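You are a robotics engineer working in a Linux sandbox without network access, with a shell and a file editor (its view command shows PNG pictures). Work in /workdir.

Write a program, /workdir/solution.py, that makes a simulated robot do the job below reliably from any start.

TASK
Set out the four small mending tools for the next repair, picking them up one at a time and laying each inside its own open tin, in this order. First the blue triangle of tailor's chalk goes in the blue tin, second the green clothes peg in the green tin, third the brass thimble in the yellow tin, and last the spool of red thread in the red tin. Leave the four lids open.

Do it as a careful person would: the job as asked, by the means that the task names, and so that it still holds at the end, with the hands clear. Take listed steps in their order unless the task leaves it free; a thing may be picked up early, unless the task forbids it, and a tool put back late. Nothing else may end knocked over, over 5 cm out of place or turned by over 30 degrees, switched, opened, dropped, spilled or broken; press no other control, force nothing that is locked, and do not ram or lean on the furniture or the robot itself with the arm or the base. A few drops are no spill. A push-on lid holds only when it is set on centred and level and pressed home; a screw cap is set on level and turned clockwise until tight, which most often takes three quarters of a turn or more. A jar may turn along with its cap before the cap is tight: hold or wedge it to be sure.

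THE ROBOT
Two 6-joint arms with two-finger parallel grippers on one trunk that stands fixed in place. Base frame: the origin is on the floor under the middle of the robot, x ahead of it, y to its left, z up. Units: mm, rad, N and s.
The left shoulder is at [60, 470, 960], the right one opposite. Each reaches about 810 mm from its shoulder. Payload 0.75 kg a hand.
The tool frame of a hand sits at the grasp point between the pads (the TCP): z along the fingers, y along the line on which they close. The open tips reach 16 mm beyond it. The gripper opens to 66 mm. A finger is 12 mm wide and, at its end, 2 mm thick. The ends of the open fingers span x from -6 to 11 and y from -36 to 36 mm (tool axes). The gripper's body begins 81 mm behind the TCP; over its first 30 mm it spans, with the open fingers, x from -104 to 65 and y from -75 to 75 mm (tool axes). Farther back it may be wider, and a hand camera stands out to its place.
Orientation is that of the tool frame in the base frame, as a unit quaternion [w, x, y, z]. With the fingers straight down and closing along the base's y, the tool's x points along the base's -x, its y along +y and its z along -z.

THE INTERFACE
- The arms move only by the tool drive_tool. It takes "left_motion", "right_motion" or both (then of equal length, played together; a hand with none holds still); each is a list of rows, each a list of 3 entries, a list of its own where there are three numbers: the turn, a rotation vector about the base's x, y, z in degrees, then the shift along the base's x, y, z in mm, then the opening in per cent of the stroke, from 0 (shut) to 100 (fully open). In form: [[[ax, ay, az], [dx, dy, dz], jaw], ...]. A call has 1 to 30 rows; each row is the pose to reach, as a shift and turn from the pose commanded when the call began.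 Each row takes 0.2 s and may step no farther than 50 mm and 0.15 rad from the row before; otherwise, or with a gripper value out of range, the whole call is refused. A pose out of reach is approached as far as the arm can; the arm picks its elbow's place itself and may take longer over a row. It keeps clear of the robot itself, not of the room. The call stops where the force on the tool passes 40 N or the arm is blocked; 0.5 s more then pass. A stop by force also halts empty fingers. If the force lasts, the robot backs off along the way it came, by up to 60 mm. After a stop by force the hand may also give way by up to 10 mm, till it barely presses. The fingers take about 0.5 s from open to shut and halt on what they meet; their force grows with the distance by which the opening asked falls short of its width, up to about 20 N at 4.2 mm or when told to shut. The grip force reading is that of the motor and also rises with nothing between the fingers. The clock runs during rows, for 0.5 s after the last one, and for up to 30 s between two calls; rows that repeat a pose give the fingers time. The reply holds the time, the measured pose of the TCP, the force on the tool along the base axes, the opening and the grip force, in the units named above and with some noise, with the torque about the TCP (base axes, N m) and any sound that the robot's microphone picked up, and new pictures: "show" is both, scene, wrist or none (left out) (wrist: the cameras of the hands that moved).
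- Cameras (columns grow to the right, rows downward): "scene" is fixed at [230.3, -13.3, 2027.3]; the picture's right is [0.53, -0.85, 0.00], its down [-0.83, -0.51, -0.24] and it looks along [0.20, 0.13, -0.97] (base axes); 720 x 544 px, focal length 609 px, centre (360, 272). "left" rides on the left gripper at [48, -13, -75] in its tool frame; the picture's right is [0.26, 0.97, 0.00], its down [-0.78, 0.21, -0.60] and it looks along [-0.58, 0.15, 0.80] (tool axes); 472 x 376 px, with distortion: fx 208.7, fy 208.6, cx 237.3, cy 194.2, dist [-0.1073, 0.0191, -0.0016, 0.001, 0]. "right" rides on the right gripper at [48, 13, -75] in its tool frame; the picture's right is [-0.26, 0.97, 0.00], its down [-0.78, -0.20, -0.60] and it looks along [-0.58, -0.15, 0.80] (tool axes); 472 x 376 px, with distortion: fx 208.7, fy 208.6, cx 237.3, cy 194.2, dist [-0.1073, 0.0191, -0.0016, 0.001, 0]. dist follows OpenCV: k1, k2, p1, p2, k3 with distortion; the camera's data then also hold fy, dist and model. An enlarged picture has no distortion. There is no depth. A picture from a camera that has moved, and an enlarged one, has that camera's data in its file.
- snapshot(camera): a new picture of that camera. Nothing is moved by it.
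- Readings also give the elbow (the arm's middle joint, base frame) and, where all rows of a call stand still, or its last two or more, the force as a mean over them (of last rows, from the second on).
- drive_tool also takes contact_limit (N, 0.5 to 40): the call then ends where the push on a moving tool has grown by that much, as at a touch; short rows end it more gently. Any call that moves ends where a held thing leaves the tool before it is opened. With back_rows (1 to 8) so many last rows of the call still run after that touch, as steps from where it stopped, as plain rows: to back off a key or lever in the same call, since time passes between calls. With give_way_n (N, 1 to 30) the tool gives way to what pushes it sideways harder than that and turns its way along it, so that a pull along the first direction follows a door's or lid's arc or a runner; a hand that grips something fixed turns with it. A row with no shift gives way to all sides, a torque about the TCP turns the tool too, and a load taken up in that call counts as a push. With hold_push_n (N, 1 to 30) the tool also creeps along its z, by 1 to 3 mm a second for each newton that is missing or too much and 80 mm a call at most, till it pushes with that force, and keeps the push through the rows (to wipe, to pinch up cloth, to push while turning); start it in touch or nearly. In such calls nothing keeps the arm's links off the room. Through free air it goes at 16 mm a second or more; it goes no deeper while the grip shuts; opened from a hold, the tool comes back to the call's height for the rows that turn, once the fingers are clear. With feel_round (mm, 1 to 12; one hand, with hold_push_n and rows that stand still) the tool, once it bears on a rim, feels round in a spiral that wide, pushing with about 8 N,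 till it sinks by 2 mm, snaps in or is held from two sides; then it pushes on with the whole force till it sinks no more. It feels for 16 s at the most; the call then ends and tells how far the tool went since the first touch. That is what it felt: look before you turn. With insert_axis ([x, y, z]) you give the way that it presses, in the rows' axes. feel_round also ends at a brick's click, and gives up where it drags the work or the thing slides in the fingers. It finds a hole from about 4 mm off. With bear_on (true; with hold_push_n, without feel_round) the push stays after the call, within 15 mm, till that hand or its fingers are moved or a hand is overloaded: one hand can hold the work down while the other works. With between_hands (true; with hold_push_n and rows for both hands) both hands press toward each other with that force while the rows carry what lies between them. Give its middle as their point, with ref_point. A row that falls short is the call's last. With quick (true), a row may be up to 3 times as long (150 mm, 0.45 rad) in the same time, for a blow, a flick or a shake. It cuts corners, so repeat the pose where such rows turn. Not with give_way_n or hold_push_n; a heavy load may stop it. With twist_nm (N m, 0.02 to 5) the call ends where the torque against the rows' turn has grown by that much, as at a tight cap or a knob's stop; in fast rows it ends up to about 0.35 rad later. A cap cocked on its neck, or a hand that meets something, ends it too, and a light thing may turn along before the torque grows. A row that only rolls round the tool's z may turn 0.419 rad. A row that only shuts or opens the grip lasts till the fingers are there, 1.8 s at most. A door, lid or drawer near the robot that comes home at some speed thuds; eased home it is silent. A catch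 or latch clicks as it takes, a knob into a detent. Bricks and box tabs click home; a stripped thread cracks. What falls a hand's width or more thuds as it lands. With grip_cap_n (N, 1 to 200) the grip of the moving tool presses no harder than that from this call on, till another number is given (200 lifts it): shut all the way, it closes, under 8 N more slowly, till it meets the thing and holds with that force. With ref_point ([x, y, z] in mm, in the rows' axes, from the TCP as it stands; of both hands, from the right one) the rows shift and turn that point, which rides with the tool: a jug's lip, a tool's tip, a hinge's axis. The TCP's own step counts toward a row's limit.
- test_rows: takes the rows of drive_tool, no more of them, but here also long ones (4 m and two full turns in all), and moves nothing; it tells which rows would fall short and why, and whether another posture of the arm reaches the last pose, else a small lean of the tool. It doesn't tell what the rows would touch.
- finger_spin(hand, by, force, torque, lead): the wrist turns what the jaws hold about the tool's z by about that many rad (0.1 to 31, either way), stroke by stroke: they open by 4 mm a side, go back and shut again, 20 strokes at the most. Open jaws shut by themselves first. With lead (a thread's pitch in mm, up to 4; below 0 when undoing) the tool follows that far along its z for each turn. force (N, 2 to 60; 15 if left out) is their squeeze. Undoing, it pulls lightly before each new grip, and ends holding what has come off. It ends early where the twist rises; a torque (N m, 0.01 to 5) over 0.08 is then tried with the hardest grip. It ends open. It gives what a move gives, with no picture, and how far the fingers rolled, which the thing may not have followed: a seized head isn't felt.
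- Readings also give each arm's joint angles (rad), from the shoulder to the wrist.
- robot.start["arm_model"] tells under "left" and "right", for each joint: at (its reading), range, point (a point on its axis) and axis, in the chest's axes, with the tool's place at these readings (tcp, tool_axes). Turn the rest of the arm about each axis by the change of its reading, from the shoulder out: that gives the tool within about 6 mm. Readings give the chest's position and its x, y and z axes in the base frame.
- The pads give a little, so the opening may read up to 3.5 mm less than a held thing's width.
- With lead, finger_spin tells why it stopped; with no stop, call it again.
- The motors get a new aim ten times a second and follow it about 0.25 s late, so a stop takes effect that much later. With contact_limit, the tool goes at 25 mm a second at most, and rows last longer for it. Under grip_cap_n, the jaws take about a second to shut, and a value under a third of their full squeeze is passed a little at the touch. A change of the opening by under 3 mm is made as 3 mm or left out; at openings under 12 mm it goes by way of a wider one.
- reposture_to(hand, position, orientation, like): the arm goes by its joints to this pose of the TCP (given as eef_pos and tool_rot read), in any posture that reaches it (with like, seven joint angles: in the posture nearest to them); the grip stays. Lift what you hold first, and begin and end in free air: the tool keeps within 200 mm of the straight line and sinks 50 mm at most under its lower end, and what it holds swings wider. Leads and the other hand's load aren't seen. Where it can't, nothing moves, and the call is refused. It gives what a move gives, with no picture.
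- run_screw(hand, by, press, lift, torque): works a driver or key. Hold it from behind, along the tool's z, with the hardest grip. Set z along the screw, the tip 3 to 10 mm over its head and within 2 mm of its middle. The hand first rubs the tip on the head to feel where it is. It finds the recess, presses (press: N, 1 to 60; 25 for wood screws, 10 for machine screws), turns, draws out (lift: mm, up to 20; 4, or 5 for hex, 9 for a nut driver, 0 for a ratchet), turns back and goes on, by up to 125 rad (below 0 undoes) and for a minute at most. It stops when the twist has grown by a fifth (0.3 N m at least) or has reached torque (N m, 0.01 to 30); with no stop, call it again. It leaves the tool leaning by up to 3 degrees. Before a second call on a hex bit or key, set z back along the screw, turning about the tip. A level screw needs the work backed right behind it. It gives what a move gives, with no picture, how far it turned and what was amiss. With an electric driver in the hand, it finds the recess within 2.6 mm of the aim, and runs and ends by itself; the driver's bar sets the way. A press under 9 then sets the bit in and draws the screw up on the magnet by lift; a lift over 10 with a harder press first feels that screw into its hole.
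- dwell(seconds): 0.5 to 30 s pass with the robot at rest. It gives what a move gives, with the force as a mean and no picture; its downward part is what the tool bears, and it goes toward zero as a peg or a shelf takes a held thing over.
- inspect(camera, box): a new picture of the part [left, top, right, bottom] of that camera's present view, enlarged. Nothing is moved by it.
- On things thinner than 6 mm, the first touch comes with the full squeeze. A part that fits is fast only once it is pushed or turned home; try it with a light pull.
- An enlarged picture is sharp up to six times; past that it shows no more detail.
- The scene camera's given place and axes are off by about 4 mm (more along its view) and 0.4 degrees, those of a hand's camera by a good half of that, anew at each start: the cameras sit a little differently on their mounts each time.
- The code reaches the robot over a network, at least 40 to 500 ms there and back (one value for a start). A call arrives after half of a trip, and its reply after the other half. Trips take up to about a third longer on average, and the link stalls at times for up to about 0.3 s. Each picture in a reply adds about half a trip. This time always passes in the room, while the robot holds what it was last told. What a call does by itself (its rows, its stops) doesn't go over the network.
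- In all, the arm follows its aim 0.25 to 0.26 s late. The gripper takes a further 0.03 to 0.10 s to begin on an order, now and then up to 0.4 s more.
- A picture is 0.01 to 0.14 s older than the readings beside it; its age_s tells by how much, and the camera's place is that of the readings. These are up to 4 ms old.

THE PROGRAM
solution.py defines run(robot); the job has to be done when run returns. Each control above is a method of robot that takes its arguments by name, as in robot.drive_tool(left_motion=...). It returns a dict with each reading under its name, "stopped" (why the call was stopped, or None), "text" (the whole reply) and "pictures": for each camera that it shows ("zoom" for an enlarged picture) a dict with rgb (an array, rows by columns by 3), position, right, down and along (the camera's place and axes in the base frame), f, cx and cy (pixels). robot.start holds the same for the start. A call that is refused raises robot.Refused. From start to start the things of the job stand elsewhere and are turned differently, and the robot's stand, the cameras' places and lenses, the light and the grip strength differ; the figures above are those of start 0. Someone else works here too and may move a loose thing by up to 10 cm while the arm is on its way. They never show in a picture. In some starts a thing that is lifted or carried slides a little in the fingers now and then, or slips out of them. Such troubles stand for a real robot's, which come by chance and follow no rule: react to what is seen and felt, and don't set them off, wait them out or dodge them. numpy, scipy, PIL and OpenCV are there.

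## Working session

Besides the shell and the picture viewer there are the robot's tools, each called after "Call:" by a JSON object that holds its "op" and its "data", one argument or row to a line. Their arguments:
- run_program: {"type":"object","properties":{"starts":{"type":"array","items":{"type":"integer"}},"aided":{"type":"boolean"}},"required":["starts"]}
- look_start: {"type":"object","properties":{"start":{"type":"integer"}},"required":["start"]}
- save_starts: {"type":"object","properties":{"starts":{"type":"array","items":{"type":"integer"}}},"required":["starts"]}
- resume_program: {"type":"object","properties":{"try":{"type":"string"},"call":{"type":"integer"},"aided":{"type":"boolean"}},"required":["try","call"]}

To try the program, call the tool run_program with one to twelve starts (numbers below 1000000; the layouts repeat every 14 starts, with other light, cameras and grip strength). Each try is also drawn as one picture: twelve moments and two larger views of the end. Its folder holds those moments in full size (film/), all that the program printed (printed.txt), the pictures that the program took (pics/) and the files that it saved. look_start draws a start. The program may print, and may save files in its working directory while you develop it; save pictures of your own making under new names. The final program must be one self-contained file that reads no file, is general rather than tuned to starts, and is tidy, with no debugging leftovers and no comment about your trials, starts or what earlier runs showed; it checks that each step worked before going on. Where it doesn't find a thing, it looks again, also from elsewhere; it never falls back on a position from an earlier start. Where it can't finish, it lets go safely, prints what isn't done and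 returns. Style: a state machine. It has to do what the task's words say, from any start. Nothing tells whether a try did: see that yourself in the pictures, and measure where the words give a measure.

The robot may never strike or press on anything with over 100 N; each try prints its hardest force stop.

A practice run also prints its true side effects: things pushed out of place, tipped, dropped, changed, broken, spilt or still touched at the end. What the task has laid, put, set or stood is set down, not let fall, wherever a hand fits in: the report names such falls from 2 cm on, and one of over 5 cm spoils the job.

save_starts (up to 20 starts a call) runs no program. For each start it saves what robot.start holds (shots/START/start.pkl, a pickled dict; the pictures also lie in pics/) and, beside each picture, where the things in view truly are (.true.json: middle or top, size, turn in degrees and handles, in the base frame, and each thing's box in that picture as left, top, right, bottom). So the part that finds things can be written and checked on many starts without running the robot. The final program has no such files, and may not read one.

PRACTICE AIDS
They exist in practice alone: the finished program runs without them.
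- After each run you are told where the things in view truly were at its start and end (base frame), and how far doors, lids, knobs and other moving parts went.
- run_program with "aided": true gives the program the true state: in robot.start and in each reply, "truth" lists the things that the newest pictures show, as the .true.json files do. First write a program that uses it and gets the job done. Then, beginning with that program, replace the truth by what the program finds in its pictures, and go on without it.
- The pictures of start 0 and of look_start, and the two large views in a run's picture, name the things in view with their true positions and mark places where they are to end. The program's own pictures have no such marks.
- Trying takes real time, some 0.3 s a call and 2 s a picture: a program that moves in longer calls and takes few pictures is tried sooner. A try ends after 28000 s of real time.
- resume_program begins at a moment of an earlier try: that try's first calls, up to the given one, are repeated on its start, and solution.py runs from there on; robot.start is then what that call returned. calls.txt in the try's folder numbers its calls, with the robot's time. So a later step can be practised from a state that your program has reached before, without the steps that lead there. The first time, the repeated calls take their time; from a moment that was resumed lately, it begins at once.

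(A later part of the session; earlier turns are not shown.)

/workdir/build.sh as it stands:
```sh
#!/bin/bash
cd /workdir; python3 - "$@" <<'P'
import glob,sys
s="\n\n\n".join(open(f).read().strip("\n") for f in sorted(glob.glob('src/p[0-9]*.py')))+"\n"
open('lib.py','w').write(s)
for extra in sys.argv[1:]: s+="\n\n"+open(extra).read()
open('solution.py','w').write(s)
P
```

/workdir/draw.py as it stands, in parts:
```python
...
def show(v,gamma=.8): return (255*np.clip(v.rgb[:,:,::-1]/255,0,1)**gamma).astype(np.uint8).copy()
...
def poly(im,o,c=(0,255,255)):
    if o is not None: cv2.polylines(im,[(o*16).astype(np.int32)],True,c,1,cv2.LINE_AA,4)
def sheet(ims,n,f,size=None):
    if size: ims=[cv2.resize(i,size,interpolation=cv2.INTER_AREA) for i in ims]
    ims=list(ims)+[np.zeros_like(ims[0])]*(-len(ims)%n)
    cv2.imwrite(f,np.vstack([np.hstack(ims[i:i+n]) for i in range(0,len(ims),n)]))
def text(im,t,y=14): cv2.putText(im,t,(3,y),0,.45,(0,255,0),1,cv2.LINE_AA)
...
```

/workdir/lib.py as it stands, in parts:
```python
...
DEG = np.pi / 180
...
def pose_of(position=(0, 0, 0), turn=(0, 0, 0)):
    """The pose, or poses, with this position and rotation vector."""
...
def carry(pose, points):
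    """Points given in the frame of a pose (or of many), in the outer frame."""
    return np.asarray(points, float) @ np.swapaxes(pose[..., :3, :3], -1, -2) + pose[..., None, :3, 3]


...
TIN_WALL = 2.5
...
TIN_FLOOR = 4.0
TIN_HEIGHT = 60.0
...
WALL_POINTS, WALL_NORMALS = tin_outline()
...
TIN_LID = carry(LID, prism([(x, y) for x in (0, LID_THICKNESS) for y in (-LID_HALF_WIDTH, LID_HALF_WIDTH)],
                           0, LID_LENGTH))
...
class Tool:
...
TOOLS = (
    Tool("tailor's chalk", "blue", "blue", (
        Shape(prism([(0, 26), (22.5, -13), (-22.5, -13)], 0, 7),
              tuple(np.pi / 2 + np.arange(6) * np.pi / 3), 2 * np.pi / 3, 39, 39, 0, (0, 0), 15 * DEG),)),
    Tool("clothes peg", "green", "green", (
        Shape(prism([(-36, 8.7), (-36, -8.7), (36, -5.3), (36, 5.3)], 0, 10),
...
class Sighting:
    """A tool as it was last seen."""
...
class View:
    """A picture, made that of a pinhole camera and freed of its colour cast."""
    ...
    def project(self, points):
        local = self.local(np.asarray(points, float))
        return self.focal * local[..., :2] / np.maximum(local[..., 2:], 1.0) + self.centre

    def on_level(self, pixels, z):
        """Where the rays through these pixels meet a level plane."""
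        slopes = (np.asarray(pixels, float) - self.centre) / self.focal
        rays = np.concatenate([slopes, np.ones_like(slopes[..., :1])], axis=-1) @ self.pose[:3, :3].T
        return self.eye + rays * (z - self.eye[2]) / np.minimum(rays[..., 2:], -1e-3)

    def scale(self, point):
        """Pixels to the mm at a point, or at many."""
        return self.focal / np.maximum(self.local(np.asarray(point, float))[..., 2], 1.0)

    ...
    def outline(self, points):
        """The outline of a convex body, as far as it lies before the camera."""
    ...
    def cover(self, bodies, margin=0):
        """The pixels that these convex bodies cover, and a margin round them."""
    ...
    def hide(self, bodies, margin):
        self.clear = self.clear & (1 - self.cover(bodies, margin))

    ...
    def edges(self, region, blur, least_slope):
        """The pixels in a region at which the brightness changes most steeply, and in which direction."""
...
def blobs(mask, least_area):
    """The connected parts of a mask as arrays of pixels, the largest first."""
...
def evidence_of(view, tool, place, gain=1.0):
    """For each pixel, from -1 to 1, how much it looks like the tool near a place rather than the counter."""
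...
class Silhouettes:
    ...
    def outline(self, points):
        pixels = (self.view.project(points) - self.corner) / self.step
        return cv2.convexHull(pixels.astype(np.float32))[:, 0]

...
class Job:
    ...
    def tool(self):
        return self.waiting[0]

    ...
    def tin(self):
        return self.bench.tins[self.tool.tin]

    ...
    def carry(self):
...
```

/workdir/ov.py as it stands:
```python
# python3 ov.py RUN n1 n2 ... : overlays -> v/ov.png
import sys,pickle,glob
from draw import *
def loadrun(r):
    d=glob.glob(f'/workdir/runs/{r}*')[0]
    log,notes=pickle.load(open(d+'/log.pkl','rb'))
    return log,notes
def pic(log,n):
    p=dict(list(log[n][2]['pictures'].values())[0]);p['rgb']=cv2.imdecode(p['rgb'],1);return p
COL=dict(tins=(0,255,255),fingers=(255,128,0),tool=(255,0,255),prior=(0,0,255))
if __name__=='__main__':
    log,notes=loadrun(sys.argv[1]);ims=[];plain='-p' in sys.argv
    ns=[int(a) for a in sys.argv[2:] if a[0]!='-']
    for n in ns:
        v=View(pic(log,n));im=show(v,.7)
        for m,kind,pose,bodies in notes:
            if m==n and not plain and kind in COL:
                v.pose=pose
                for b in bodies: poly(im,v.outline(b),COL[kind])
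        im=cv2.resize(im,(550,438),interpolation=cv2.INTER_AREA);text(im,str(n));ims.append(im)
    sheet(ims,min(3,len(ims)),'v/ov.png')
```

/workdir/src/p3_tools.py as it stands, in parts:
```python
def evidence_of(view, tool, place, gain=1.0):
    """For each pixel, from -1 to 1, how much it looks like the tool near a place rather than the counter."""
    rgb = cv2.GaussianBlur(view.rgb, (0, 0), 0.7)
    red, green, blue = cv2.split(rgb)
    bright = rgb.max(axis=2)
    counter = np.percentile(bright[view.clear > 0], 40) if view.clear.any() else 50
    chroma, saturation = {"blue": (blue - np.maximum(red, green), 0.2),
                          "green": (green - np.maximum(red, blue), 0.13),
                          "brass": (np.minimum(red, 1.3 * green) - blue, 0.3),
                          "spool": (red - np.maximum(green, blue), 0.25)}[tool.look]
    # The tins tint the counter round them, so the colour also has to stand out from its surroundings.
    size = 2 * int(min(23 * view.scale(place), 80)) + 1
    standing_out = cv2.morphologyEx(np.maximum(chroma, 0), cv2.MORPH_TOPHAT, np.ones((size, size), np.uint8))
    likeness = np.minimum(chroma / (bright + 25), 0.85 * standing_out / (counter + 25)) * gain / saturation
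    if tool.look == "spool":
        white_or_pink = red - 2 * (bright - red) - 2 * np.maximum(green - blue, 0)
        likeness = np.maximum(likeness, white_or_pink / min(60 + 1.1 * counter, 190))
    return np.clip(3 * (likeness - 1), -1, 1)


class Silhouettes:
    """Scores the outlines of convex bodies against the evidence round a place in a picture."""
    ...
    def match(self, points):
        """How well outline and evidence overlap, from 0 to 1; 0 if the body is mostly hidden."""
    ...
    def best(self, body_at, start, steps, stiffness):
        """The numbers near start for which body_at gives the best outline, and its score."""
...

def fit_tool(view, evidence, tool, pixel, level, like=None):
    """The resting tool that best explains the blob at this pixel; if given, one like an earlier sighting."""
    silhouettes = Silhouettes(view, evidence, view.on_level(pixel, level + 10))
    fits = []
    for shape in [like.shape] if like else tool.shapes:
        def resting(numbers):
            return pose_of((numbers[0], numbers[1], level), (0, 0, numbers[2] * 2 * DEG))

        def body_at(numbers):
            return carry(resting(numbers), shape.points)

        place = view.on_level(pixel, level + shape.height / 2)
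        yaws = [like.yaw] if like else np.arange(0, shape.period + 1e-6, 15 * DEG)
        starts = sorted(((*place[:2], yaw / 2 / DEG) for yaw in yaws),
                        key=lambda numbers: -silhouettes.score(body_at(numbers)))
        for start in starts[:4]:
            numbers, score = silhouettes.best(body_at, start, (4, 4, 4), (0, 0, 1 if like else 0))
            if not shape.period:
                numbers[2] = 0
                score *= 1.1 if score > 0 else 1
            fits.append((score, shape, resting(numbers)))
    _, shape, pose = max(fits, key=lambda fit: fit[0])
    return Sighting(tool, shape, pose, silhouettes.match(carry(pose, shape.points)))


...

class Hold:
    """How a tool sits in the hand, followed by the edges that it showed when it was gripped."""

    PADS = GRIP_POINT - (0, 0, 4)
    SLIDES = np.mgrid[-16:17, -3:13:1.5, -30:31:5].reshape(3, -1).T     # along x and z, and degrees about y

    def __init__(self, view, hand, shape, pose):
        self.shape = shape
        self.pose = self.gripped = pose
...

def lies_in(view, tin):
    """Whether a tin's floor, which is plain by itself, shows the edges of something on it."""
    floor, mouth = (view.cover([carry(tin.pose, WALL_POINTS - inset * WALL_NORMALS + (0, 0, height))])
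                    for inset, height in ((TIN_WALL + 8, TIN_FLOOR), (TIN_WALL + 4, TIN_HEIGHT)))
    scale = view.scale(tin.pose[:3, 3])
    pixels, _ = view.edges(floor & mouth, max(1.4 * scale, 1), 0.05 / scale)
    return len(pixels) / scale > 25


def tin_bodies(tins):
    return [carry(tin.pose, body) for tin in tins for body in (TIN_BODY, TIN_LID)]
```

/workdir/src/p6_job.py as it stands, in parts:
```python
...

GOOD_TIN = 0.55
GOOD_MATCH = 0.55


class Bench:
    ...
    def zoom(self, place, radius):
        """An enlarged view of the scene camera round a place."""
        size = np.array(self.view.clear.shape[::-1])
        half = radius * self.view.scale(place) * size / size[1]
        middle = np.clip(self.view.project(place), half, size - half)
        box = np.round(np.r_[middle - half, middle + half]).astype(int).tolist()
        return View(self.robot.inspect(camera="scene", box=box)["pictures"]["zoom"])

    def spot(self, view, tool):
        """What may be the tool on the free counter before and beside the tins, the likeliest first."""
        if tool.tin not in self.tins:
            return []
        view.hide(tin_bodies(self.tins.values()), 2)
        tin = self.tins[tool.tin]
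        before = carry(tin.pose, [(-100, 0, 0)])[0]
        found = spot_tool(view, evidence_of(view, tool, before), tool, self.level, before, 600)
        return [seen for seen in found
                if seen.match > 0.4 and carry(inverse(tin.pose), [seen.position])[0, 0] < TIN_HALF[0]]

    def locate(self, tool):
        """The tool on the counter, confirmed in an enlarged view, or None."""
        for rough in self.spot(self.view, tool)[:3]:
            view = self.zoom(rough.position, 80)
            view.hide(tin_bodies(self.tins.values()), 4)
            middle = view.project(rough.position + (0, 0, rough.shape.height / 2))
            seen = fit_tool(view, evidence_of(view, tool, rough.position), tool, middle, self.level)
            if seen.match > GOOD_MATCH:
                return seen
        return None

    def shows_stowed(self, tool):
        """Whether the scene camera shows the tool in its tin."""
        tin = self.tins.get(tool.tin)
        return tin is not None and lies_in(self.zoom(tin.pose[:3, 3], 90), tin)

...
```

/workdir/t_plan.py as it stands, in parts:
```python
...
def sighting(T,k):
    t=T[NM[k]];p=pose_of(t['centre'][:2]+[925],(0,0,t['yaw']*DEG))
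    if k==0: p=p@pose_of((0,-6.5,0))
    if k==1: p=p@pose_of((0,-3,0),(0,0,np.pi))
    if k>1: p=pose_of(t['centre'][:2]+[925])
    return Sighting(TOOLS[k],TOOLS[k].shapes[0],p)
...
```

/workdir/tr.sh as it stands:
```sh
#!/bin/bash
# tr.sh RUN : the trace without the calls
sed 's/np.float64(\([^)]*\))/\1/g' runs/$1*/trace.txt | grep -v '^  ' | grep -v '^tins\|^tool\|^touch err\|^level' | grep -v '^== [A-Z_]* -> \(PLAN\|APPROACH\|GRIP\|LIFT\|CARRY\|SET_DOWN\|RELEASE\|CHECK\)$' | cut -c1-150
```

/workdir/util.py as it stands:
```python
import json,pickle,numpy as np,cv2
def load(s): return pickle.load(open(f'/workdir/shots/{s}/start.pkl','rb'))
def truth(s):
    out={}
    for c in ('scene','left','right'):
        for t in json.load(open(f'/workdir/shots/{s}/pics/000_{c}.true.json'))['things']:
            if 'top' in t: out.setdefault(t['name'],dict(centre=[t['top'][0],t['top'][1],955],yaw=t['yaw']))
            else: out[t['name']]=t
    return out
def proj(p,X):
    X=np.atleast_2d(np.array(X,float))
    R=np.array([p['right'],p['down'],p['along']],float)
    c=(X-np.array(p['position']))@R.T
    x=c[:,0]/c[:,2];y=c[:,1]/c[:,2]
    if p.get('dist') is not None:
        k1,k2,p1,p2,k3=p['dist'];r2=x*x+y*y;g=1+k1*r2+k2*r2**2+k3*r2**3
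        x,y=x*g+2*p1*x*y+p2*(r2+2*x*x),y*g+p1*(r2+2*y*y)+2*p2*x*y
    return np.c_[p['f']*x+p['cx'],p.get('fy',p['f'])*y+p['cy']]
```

```bash
cd /workdir && cat runs/010_start16/printed.txt | uniq -c; ./tr.sh 010_start16 | grep 'brass\|spool' | head -50; grep -n -B4 '^!! grip' runs/010_start16/trace.txt | cut -c1-170 | head -12;  grep -n -B6 '^!! sight_tool' runs/010_start16/trace.txt | cut -c1-170 | tail -16
```

```text
      1 DROP blue carry [417.4 167.8 1032.8 y-173.1 l1.0,-12.3]
      1 CARRY: dropped
      1 GRIP: the tool does not lie as it did
      1 DROP green lift [406.8 77.5 1007.3 y54.0 l-9.7,9.7]
      1 LIFT: dropped
      1 DROP brass lift [422.8 -154.7 1005.4 y163.4 l-4.5,-15.0]
      1 LIFT: dropped
      9 GRIP: the jaws did not close on the tool as planned
      1 DROP spool carry [434.9 -315.2 1039.3 y178.8 l-0.1,-12.3]
      1 CARRY: dropped
      9 APPROACH: the tool does not lie as it did
      1 Not done: the thimble is not seen in the open yellow tin.
      1 Not done: the thread spool is not seen in the open red tin.
      1 calls 754 cpu 90
locate brass#0 (419.8 -150.0 931.1) y0 m0.87
sight brass#0 (419.6 -150.5 931.1) y0 m0.84 in hand [-49.2  15.3 116.4]
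sight brass#0 (417.8 -150.0 931.1) y0 m0.70 in hand [-23.3  -0.6  87.3]
sight brass#0 (418.2 -149.8 931.1) y0 m0.76 in hand [-6.  -0.  31.1]
sight brass#0 (419.6 -150.1 931.1) y0 m0.76 in hand [3.8 1.4 1. ]
sight brass#0 (419.9 -150.0 931.1) y0 m0.75 in hand [3.9 1.7 1. ]
sight brass#0 (420.4 -150.4 931.1) y0 m0.69 in hand [-3.2 -3.  -0.9]
DROP brass lift [422.8 -154.7 1005.4 y163.4 l-4.5,-15.0]
locate brass#0 (403.9 -203.3 931.1) y0 m0.62
sight brass#0 (408.1 -200.2 931.1) y0 m0.58 in hand [-52.3   6.5 113.5]
sight brass#0 (403.2 -199.3 931.1) y0 m0.66 in hand [-25.4   0.5  88.1]
sight brass#0 (404.3 -200.0 931.1) y0 m0.65 in hand [-6.8 -1.4 30.6]
sight brass#0 (405.2 -201.7 931.1) y0 m0.60 in hand [3.7 0.9 1. ]
sight brass#0 (404.8 -202.0 931.1) y0 m0.60 in hand [3.8 0.9 0.8]
sight brass#0 (404.2 -202.4 931.1) y0 m0.64 in hand [-4.5 -1.2 -1.4]
locate brass#0 (403.8 -203.4 931.1) y0 m0.62
sight brass#0 (407.3 -200.8 931.1) y0 m0.57 in hand [-52.9   7.4 115.8]
sight brass#0 (403.0 -199.1 931.1) y0 m0.65 in hand [-23.   -2.   85.1]
sight brass#0 (404.0 -199.8 931.1) y0 m0.63 in hand [-6.2 -1.  27.7]
sight brass#0 (404.9 -201.9 931.1) y0 m0.60 in hand [3.9 0.9 1.2]
sight brass#0 (404.6 -202.1 931.1) y0 m0.60 in hand [3.8 0.8 1. ]
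sight brass#0 (404.0 -202.2 931.1) y0 m0.63 in hand [-2.9 -0.8 -1. ]
locate brass#0 (408.0 -206.1 931.1) y0 m0.61
sight brass#0 (411.7 -203.4 931.1) y0 m0.60 in hand [-51.9   6.1 115.8]
sight brass#0 (407.7 -202.1 931.1) y0 m0.66 in hand [-24.5  -1.8  85.1]
sight brass#0 (408.7 -202.3 931.1) y0 m0.65 in hand [-6.  -2.5 25.4]
sight brass#0 (409.3 -203.9 931.1) y0 m0.60 in hand [2.6 0.8 0.3]
sight brass#0 (408.9 -204.4 931.1) y0 m0.62 in hand [2.5 0.4 0.7]
sight brass#0 (408.9 -205.2 931.1) y0 m0.63 in hand [ 0.8 -0.8  0.3]
locate brass#0 (405.6 -205.7 931.1) y0 m0.62
sight brass#0 (409.9 -202.6 931.1) y0 m0.57 in hand [-52.1   6.7 115.8]
sight brass#0 (405.8 -201.2 931.1) y0 m0.67 in hand [-24.2  -0.6  86.6]
sight brass#0 (406.8 -201.8 931.1) y0 m0.64 in hand [-6.6 -0.6 30.1]
sight brass#0 (407.1 -203.6 931.1) y0 m0.62 in hand [2.6 0.7 0.5]
sight brass#0 (406.6 -204.3 931.1) y0 m0.60 in hand [2.8 0.9 0.5]
sight brass#0 (406.9 -204.4 931.1) y0 m0.62 in hand [2.6 0.2 0.6]
locate brass#0 (410.4 -207.5 931.1) y0 m0.62
sight brass#0 (414.4 -204.7 931.1) y0 m0.59 in hand [-51.7   6.9 114.9]
sight brass#0 (410.0 -203.1 931.1) y0 m0.66 in hand [-23.   -1.5  85. ]
sight brass#0 (411.0 -203.6 931.1) y0 m0.65 in hand [-7.3 -0.8 29.2]
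sight brass#0 (411.6 -205.1 931.1) y0 m0.62 in hand [2.5 0.2 0.3]
sight brass#0 (411.5 -205.7 931.1) y0 m0.61 in hand [2.4 0.5 0.4]
sight brass#0 (411.4 -206.1 931.1) y0 m0.60 in hand [2.4 0.5 0.4]
locate brass#0 (411.4 -206.2 931.1) y0 m0.60
sight brass#0 (415.6 -203.1 931.1) y0 m0.59 in hand [-53.5   6.2 115. ]
sight brass#0 (410.8 -202.1 931.1) y0 m0.66 in hand [-25.7   1.7  83.9]
sight brass#0 (411.9 -202.4 931.1) y0 m0.64 in hand [-4.9 -1.4 28. ]
sight brass#0 (412.5 -204.0 931.1) y0 m0.60 in hand [3.4 0.3 0.3]
sight brass#0 (412.3 -204.6 931.1) y0 m0.61 in hand [3.4 0.3 0.5]
sight brass#0 (412.4 -205.0 931.1) y0 m0.62 in hand [3.2 0.  0.7]
217-  115 snapshot {'camera': 'left'}
218-  align {'b': (14, 1.0), 'g': (16, 1.0)}
219-tins [] err [-2.6 0.4 1.1 | 2.9 1.6 3.7] sd [2.0 2.1 2.2 | 0.9 0.8 0.7] mount [-0.  3.  1.] at [434.4 -18.1 954.1 y83.0 l-20.1,-6.0]
220-!! sight_tool the tool does not lie as it did
221:!! grip the tool does not lie as it did
--
554-tool True brass#0 (404.1 -202.2 931.1) y0 m0.65 miss [0.3 1.  0. ] err [-1.4 -8.0 6.9 | -1.8 0.7 3.5]
555-sight brass#0 (404.2 -202.4 931.1) y0 m0.64 in hand [-4.5 -1.2 -1.4]
556-  297 r t349 3 [0.0, 0.0, 0.0] [0.0, 0.0, 0.0] -> [404.4, -195.8, 940.9] F [3.9, 4.8, 5.7] o 23.4   
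557-  298 r t351 3 [0.0, 0.0, 0.0] [0.0, 0.0, 0.0] -> [404.1, -196.2, 940.8] F [-3.7, -4.7, -0.6] o 41.2   
558:!! grip the jaws did not close on the tool as planned
--
--
1427-plan -1.0 c3 [-101.   12.    0.] 0.0 50.0 [534.8 -319.6 -0.1 y179.9 l-0.0,-11.7]
1428-== PLAN -> APPROACH
1429-  737 r t883 12 [-0.6, -0.7, 0.2] [102.6, 314.5, -99.4] -> [385.0, -246.0, 1062.9] F [-10.9, -8.3, -5.8] o 65.9   
1430-  738 snapshot {'camera': 'right'}
1431-  align {'y': (87, 0.89), 'r': (138, 0.93)}
1432-tins ['yellow', 'red'] err [-2.8 -2.5 5.9 | -2.3 0.4 2.6] sd [0.5 0.8 1.1 | 0.2 0.3 0.2] mount [-2. -2. -1.] at [379.7 -247.7 1051.4 y0.2 l-0.8,-0.3]
1433:!! sight_tool the tool does not lie as it did
--
1445-plan -1.0 c3 [259.  12.   0.] 0.0 50.0 [534.8 -319.6 -0.1 y179.9 l-0.0,-11.7]
1446-== PLAN -> APPROACH
1447-  744 r t894 12 [-0.7, -1.0, -0.3] [102.1, 315.8, -100.9] -> [385.1, -244.3, 1061.4] F [-10.9, -7.6, -5.5] o 65.9   
1448-  745 snapshot {'camera': 'right'}
1449-  align {'y': (87, 0.92), 'r': (138, 0.93)}
1450-tins ['yellow', 'red'] err [-2.9 -2.5 5.7 | -2.3 0.5 2.6] sd [0.5 0.8 1.0 | 0.2 0.3 0.2] mount [-2. -2. -1.] at [379.8 -246.3 1050.5 y-0.3 l-0.7,-0.4]
1451:!! sight_tool the tool does not lie as it did
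```

```bash
cd /workdir && cat hv.py; grep -n 'inspect\|snapshot' runs/010_start24/trace.txt | awk '$2>240 && $2<280' | cut -c1-90;  grep -n 'inspect\|snapshot' runs/010_start16/trace.txt | awk '($2>270 && $2<298) || ($2>730 && $2<740)' | cut -c1-90; grep '^locate spool' runs/010_start16/trace.txt | head -3
```

```text
# hv.py run:n ... : crops of hand views with all overlays
import sys
from ov import *
ims=[]
for a in sys.argv[1:]:
    r,ns=a.split(':');log,notes=loadrun(r)
    for n in map(int,ns.split(',')):
        v=View(pic(log,n));im=cv2.resize(show(v,.55),None,fx=1.5,fy=1.5,interpolation=cv2.INTER_CUBIC)
        for m,kind,pose,bodies in notes:
            if m==n and kind in('tool','prior','tins'):
                v.pose=pose
                for b in bodies:
                    o=v.outline(b)
                    if o is not None: poly(im,o*1.5+.25,COL[kind])
            if m==n and kind=='edges': v.pose=pose;dots(im,v.project(bodies[0])*1.5+.25,(0,0,255),1)
        im=im[30:490,200:620].copy();text(im,a.split(':')[0][4:]+' '+str(n));ims.append(im)
sheet(ims,min(4,len(ims)),'v/ov.png')
452:  251 snapshot {'camera': 'scene'}
454:  252 inspect {'camera': 'scene', 'box': [285, 162, 408, 255]}
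461:  254 snapshot {'camera': 'right'}
468:  257 snapshot {'camera': 'right'}
480:  264 snapshot {'camera': 'right'}
497:  275 snapshot {'camera': 'right'}
514:  277 snapshot {'camera': 'right'}
530:  287 snapshot {'camera': 'right'}
541:  292 snapshot {'camera': 'right'}
551:  296 snapshot {'camera': 'right'}
1412:  731 snapshot {'camera': 'right'}
1421:  735 snapshot {'camera': 'scene'}
1423:  736 inspect {'camera': 'scene', 'box': [160, 173, 294, 274]}
1430:  738 snapshot {'camera': 'right'}
locate spool#0 (420.1 -279.4 931.1) y0 m0.94
locate spool#0 (431.6 -243.3 931.1) y0 m0.82
locate spool#0 (431.5 -243.7 931.1) y0 m0.82
```

```bash
cd /workdir && cat > zv.py <<'E'
# zv.py run:n,n ... : crops round the fitted tool, picture above and evidence below
import sys
from ov import *
ims=[]
for a in sys.argv[1:]:
    r,ns,k=a.split(':');log,notes=loadrun(r);tool=TOOLS[int(k)]
    for n in map(int,ns.split(',')):
        v=View(pic(log,n));N=[x for x in notes if x[0]==n and x[1]=='tool'];_,_,v.pose,b=N[-1]
        c=b[0].mean(0);u=v.project(c);h=int(v.scale(c)*40);z=130/h
        M=np.array([[z,0,130-z*u[0]],[0,z,130-z*u[1]]])
        im=cv2.warpAffine(show(v,.6),M,(260,260),flags=cv2.INTER_CUBIC)
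        e=((evidence_of(v,tool,c,1.5)+1)*127).astype(np.uint8);e=cv2.warpAffine(np.dstack([e]*3),M,(260,260))
        poly(e,(v.outline(b[0])-u)*z+130,(255,0,255));text(im,r[4:]+' '+str(n));ims.append(np.vstack([im,e]))
sheet(ims,min(6,len(ims)),'v/ov.png')
E
python3 zv.py 010_start24:252,254,257,264,275:2 010_start16:277,287,292,296:2 010_start16:736,738:3
```

```text
(no output)
```

View /workdir/v/ov.png

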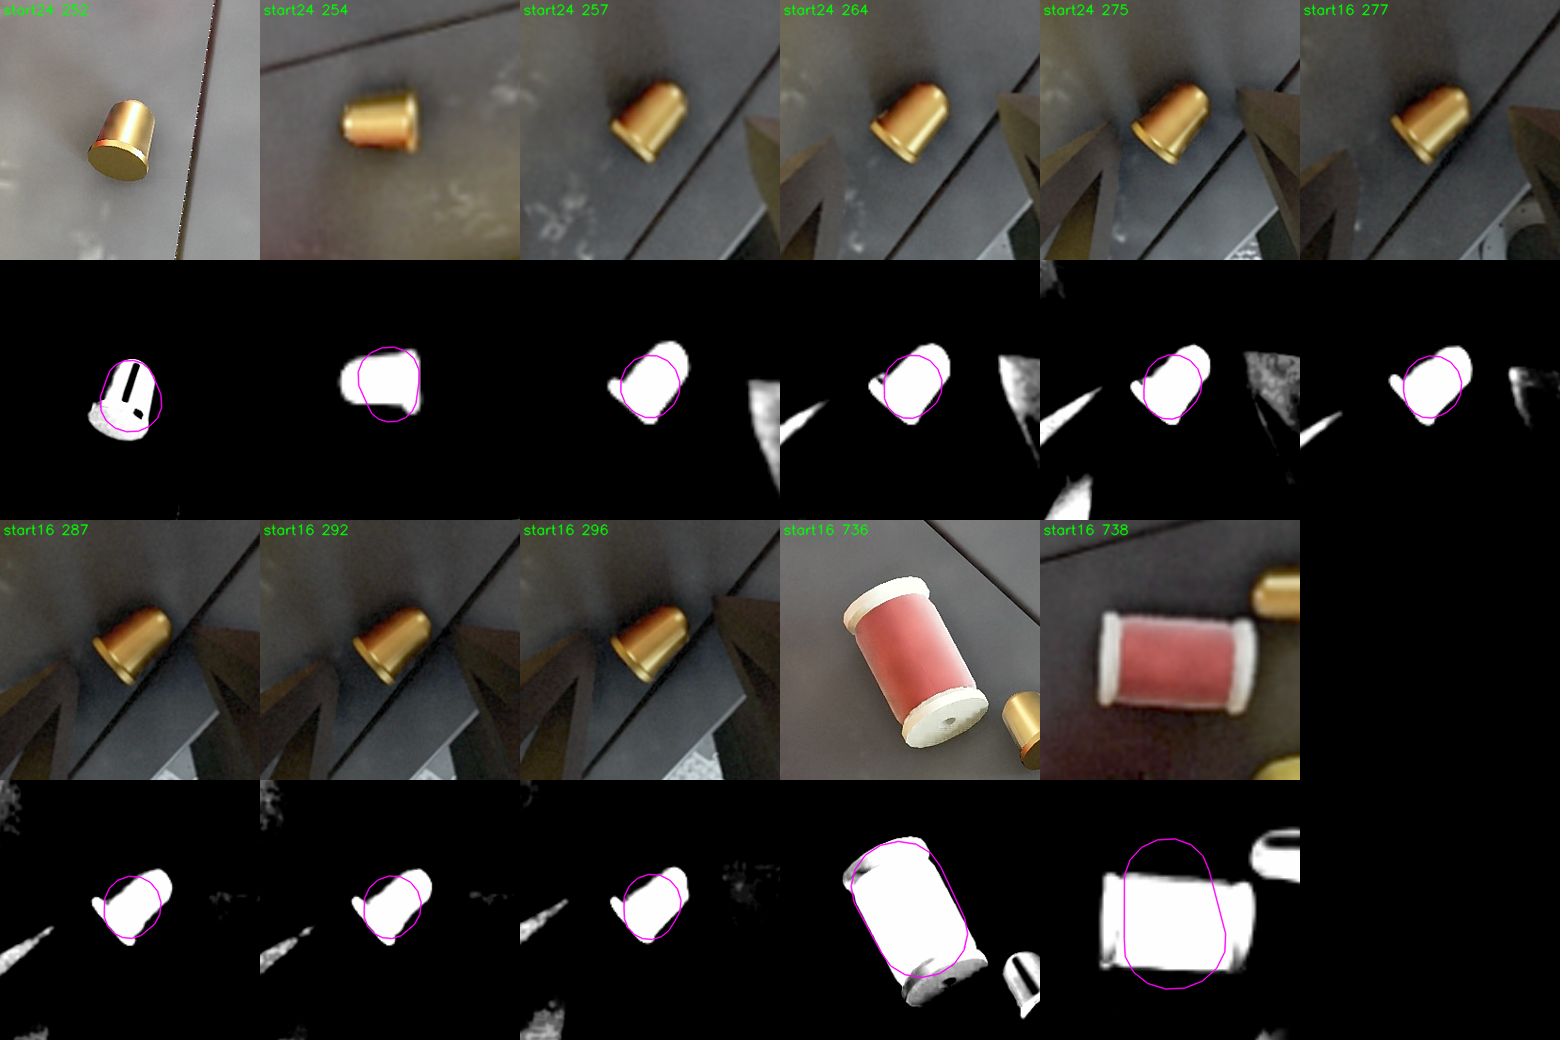

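```bash
cd /workdir && python3 - <<'E'
from util import *
T=truth(0)
for k in ('thimble','thread spool','clothes peg','tailors chalk'): print(T[k])
E
python3 - <<'E'
s=open('/workdir/src/p3_tools.py').read()
a=s.index('def fit_tool(');b=s.index('class Hold:')
new='''def fit_shape(silhouettes, shape, place, yaws, yaw_stiffness):
    """The pose near a place in which a resting shape fits best, starting from these yaws, and its score."""
    def resting(numbers):
        return pose_of((numbers[0], numbers[1], place[2]), (0, 0, numbers[2] * 2 * DEG if shape.period else 0))

    def body_at(numbers):
        return carry(resting(numbers), shape.points)

    starts = sorted(((*place[:2], yaw / 2 / DEG) for yaw in yaws),
                    key=lambda numbers: -silhouettes.score(body_at(numbers)))
    numbers, score = max((silhouettes.best(body_at, start, (4, 4, 4), (0, 0, yaw_stiffness)) for start in starts[:4]),
                         key=lambda fit: fit[1])
    return resting(numbers), score


def fit_tool(view, tool, pixel, level, like=None):
    """The resting tool that best explains the blob at this pixel; if given, one like an earlier sighting."""
    middle, sightings = view.on_level(pixel, level + 10), []
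    for gain in GAINS:
        silhouettes = Silhouettes(view, evidence_of(view, tool, middle, gain), middle)
        fits = []
        for shape in [like.shape] if like else tool.shapes:
            place = view.on_level(pixel, level + shape.height / 2) - (0, 0, shape.height / 2)
            yaws = [like.yaw] if like else np.arange(0, shape.period + 1e-6, 15 * DEG)
            pose, score = fit_shape(silhouettes, shape, place, yaws, 1 if like else 0)
            fits.append((score * (1 if shape.period else 1.1), shape, pose))
        _, shape, pose = max(fits, key=lambda fit: fit[0])
        sightings.append(Sighting(tool, shape, pose, silhouettes.match(carry(pose, shape.points))))
        if sightings[-1].match > SURE_MATCH:
            break
    return max(sightings, key=lambda seen: seen.match)


def spot_tool(view, tool, near, within, like=None):
    """What looks like the tool within a distance of a place on the counter, the likeliest first."""
    gap = 2 * int(round(2.5 * view.scale(near))) + 1
    tried, sightings = [], []
    for gain in GAINS:
        mask = (evidence_of(view, tool, near, gain) > 0) & (view.clear > 0)
        mask = cv2.morphologyEx(mask.astype(np.uint8), cv2.MORPH_CLOSE, np.ones((gap, gap), np.uint8))
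        candidates = []
        for pixels in blobs(mask, 8):
            place = view.on_level(pixels.mean(axis=0), near[2] + 10) - (0, 0, 10)
            distance = np.linalg.norm(place - near)
            if distance < within and all(np.linalg.norm(place - other) > 8 for other in tried):
                outline = view.outline(tool.shapes[0].points + place)
                if outline is not None and 0.2 < len(pixels) / max(cv2.contourArea(outline), 1) < 3:
                    candidates.append((distance, place, pixels.mean(axis=0)))
        for _, place, pixel in sorted(candidates, key=lambda candidate: candidate[0])[:4]:
            tried.append(place)
            sightings.append(fit_tool(view, tool, pixel, near[2], like))
        if any(seen.match > SURE_MATCH and np.linalg.norm(seen.position - near) < 150 for seen in sightings):
            break
    return sorted(sightings, key=lambda seen: np.linalg.norm(seen.position - near) / 1500 - seen.match)


'''
s=s[:a]+new+s[b:]
s=s.replace('def evidence_of(view, tool, place, gain=1.0):','''GAINS = (1.3, 0.9, 2.2, 3.4)    # colours are weighed so in turn, since glare washes them out
SURE_MATCH = 0.78
GOOD_MATCH = 0.55


def evidence_of(view, tool, place, gain):''')
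a=s.index('def lies_in(');b=s.index('def tin_bodies')
s=s[:a]+'''def lies_in(view, tin, tins):
    """Whether a tin's floor, which is plain by itself, shows the edges of something on it."""
    floor, mouth = (view.cover([carry(tin.pose, WALL_POINTS - inset * WALL_NORMALS + (0, 0, height))])
                    for inset, height in ((TIN_WALL + 8, TIN_FLOOR), (TIN_WALL + 4, TIN_HEIGHT)))
    scale = view.scale(tin.pose[:3, 3])
    lids = view.cover([carry(other.pose, TIN_LID) for other in tins], 12 * scale)
    pixels, _ = view.edges(floor & mouth & (1 - lids), max(1.4 * scale, 1), 0.05 / scale)
    return len(pixels) / scale > 25


'''+s[b:]
open('/workdir/src/p3_tools.py','w').write(s)
E
cat t_in.py
```

```text
{'name': 'thimble', 'centre': [452.0, -13.0, 935.0], 'size': [19.0, 19.0, 21.0], 'yaw': -34.0, 'tilt': 0, 'foot_top_z': [925.0, 946.0], 'box': [476, 121, 485, 133]}
{'name': 'thread spool', 'centre': [475.0, -130.0, 947.0], 'size': [28.0, 27.0, 45.0], 'yaw': -90.0, 'tilt': 0, 'foot_top_z': [925.0, 970.0], 'box': [416, 143, 448, 156]}
{'name': 'clothes peg', 'centre': [479.0, 140.0, 930.0], 'size': [72.0, 8.0, 10.0], 'yaw': -90.0, 'tilt': 0, 'foot_top_z': [925.0, 935.0]}
{'name': 'tailors chalk', 'centre': [451.0, 352.0, 928.0], 'size': [44.0, 40.0, 7.0], 'yaw': -160.0, 'tilt': 0, 'foot_top_z': [925.0, 932.0]}
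import lib,glob
from ov import *
for r in sys.argv[1:]:
  for d in sorted(glob.glob(f'runs/{r}*')):
    log,notes=loadrun(d[5:]);o=[]
    for m,k,pose,b in notes:
        if k.startswith('in:'):
            v=View(pic(log,m));v.pose=pose
            for x in notes:
                if x[0]==m and x[1]=='fingers': v.hide(x[3],2)
            res=[]
            for lib.LEAST in((1,.06),(1,.08),(1.4,.05)): res.append('%.0f'%lib.lies_in(v,None,Tin('',b[0])))
            o.append(('E' if m<8 else 'H' if log[m][0]=='snapshot' else 'S')+k[3:5]+':'+'/'.join(res))
    print(d[5:],' '.join(o))
```

```bash
cd /workdir && python3 - <<'E'
s=open('/workdir/src/p6_job.py').read()
def rep(a,b):
    global s
    assert s.count(a)==1,(s.count(a),a)
    s=s.replace(a,b)
rep('GOOD_TIN = 0.55\nGOOD_MATCH = 0.55\n','GOOD_TIN = 0.55\n')
rep('''        before = carry(tin.pose, [(-100, 0, 0)])[0]
        found = spot_tool(view, evidence_of(view, tool, before), tool, self.level, before, 600)
        return [seen for seen in found
''','''        return [seen for seen in spot_tool(view, tool, carry(tin.pose, [(-100, 0, 0)])[0], 600)
''')
rep('''            seen = fit_tool(view, evidence_of(view, tool, rough.position), tool, middle, self.level)''','''            seen = fit_tool(view, tool, middle, self.level)''')
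rep('''        return tin is not None and lies_in(self.zoom(tin.pose[:3, 3], 90), tin)''','''        return tin is not None and lies_in(self.zoom(tin.pose[:3, 3], 90), tin, self.tins.values())''')
open('/workdir/src/p6_job.py','w').write(s)
E
./build.sh dbg.py; cat > t_shape.py <<'E'
# for thimble and spool hand views: match of each shape
from ov import *
import time
for r in sys.argv[1:]:
  for d in sorted(glob.glob(f'runs/{r}*')):
    log,notes=loadrun(d[5:]);o=[];last=None
    for m in sorted({x[0] for x in notes if x[1]=='tool'}):
        if log[m][0]=='snapshot' and log[m][1]['camera']=='scene': continue
        N=[x for x in notes if x[0]==m]
        if any(x[1]=='edges' for x in N): continue
        _,_,pose,b=[x for x in N if x[1]=='tool'][-1]
        if len(b[0]) not in (64,32): continue
        if log[m][0]=='snapshot' and log[m][2][log[m][1]['camera']+'_opening']<29: continue
        tool=TOOLS[2 if len(b[0])==64 else 3]
        v=View(pic(log,m));v.pose=pose
        for x in N:
            if x[1] in('fingers','tins'): v.hide(x[3],2 if x[1]=='fingers' else 4)
        c=b[0].mean(0);res=[]
        for sh in tool.shapes:
            res.append(fit_tool(v,Tool(tool.name,tool.look,tool.tin,(sh,)),v.project(c),b[0][:,2].min()).match)
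        o.append(('\n   '+tool.look+' S' if log[m][0]=='inspect' else '')+'%d:%2.0f/%2.0f'%(m,100*res[0],100*res[1]))
        if len(o)>34: break
    print(d[5:],' '.join(o),flush=True)
E
(python3 t_shape.py 008 010_start24 > v/a.txt & python3 t_shape.py 009 010_start25 > v/b.txt; wait); cat v/a.txt v/b.txt
```

```text
Traceback (most recent call last):
  File "/workdir/t_shape.py", line 13, in <module>
    if log[m][0]=='snapshot' and log[m][2][log[m][1]['camera']+'_opening']<29: continue
                                 ~~~~~~~~~^^^^^^^^^^^^^^^^^^^^^^^^^^^^^^^^
KeyError: 'right_opening'
Traceback (most recent call last):
  File "/workdir/t_shape.py", line 13, in <module>
    if log[m][0]=='snapshot' and log[m][2][log[m][1]['camera']+'_opening']<29: continue
                                 ~~~~~~~~~^^^^^^^^^^^^^^^^^^^^^^^^^^^^^^^^
KeyError: 'right_opening'
```

```bash
cd /workdir && python3 - <<'E'
s=open('t_shape.py').read()
s=s.replace("if log[m][0]=='snapshot' and log[m][2][log[m][1]['camera']+'_opening']<29: continue","if log[m][0]=='snapshot' and next(l[2] for l in log[m::-1] if l[0]=='drive_tool')[log[m][1]['camera']+'_opening']<29: continue")
open('t_shape.py','w').write(s)
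E
(python3 t_shape.py 008 010_start24 > v/a.txt & python3 t_shape.py 009 010_start25 > v/b.txt; wait); cat v/a.txt v/b.txt
```

```text
008_start0 
   brass S134:91/78 136:89/86 139:94/85 144:86/84 157:91/80 
   spool S197:97/65 199:91/83 202:95/65 205:97/65 214:97/77 216:96/77 217:96/77
008_start1 
   brass S338:94/86 340:90/81 343:85/79 352:92/78 361:92/81 
   spool S396:94/84 398:91/80 401:96/66 405:97/69 411:97/74
008_start2 
   brass S127:90/78 129:88/80 132:84/78 139:89/80 149:91/78 
   spool S194:95/74 196:91/80 199:96/67 202:96/69 210:94/77
008_start4 
   brass S131:94/78 133:90/82 137:85/77 145:91/80 155:81/75 162:90/80 
   spool S197:96/61 199:95/81 202:95/66 206:97/67 214:96/75
008_start5 
   brass S625:92/77 627:88/80 630:82/73 641:90/76 652:93/79 658:88/77 664:92/78 
   spool S703:96/68 705:92/81 708:96/66 713:98/75 720:96/74
008_start6 
   brass S232:93/77 234:89/86 237:90/80 244:88/79 255:89/81 
   spool S292:96/61 294:97/79 297:96/65 302:95/70 309:96/76
010_start24 
   brass S211:94/79 213:93/79 216:86/75 224:91/79 236:89/81 
   brass S252:78/85 254:66/84 257:67/85 264:68/84 275:69/83 
   brass S286:78/86 288:70/77 291:69/89 300:68/87 310:68/84 
   brass S321:78/86 323:67/80 326:69/88 333:68/87 345:68/82 
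   brass S356:76/85 358:68/82 361:68/84 370:69/86 382:68/84 388:68/83 393:67/83 
   brass S404:76/86 406:68/80 409:67/87 416:68/85 427:68/84 433:70/84 438:67/83 
   brass S450:76/86
009_start12 
   brass S129:91/80 131:87/91 134:84/80 141:81/75 151:88/77 
   spool S191:96/70 193:98/79 196:95/66 200:96/69 206:96/73 210:96/72
009_start13 
   brass S125:92/80 127:90/83 130:89/77 
   brass S145:94/79 147:93/86 149:90/79 157:88/80 169:92/79 
   spool S204:95/73 206:98/84 209:97/67 213:98/69 221:98/73 223:98/74
009_start5 
   brass S119:91/76 121:91/85 124:87/71 131:84/75 141:85/73 
   spool S177:95/67 179:94/80 182:97/69 186:98/74 193:97/74 195:96/73
009_start7 
   brass S129:93/78 131:87/79 134:87/76 141:87/75 151:93/78 158:90/79 
   spool S199:96/70 201:96/88 204:96/66 207:96/69 216:96/76
009_start8 
   brass S124:91/78 126:92/82 129:78/77 137:93/78 147:91/78 151:89/80 
   spool S192:96/70 194:94/81 197:95/66 201:97/68 209:95/71
009_start9 
   brass S140:95/78 142:89/89 145:81/76 151:81/73 161:90/79 166:93/80 171:92/80 
   spool S208:95/68 210:97/86 213:96/66 217:97/68 223:96/71 224:95/72 225:96/72
010_start25 
   brass S96:85/84 98:87/88 101:81/78 108:90/79 119:91/79 
   spool S135:93/85 137:94/78 
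   spool S147:93/84 149:95/80 152:93/66 156:93/65 163:92/71 
   spool S178:71/74 180:71/93 183:72/95 190:74/88 199:79/90
```

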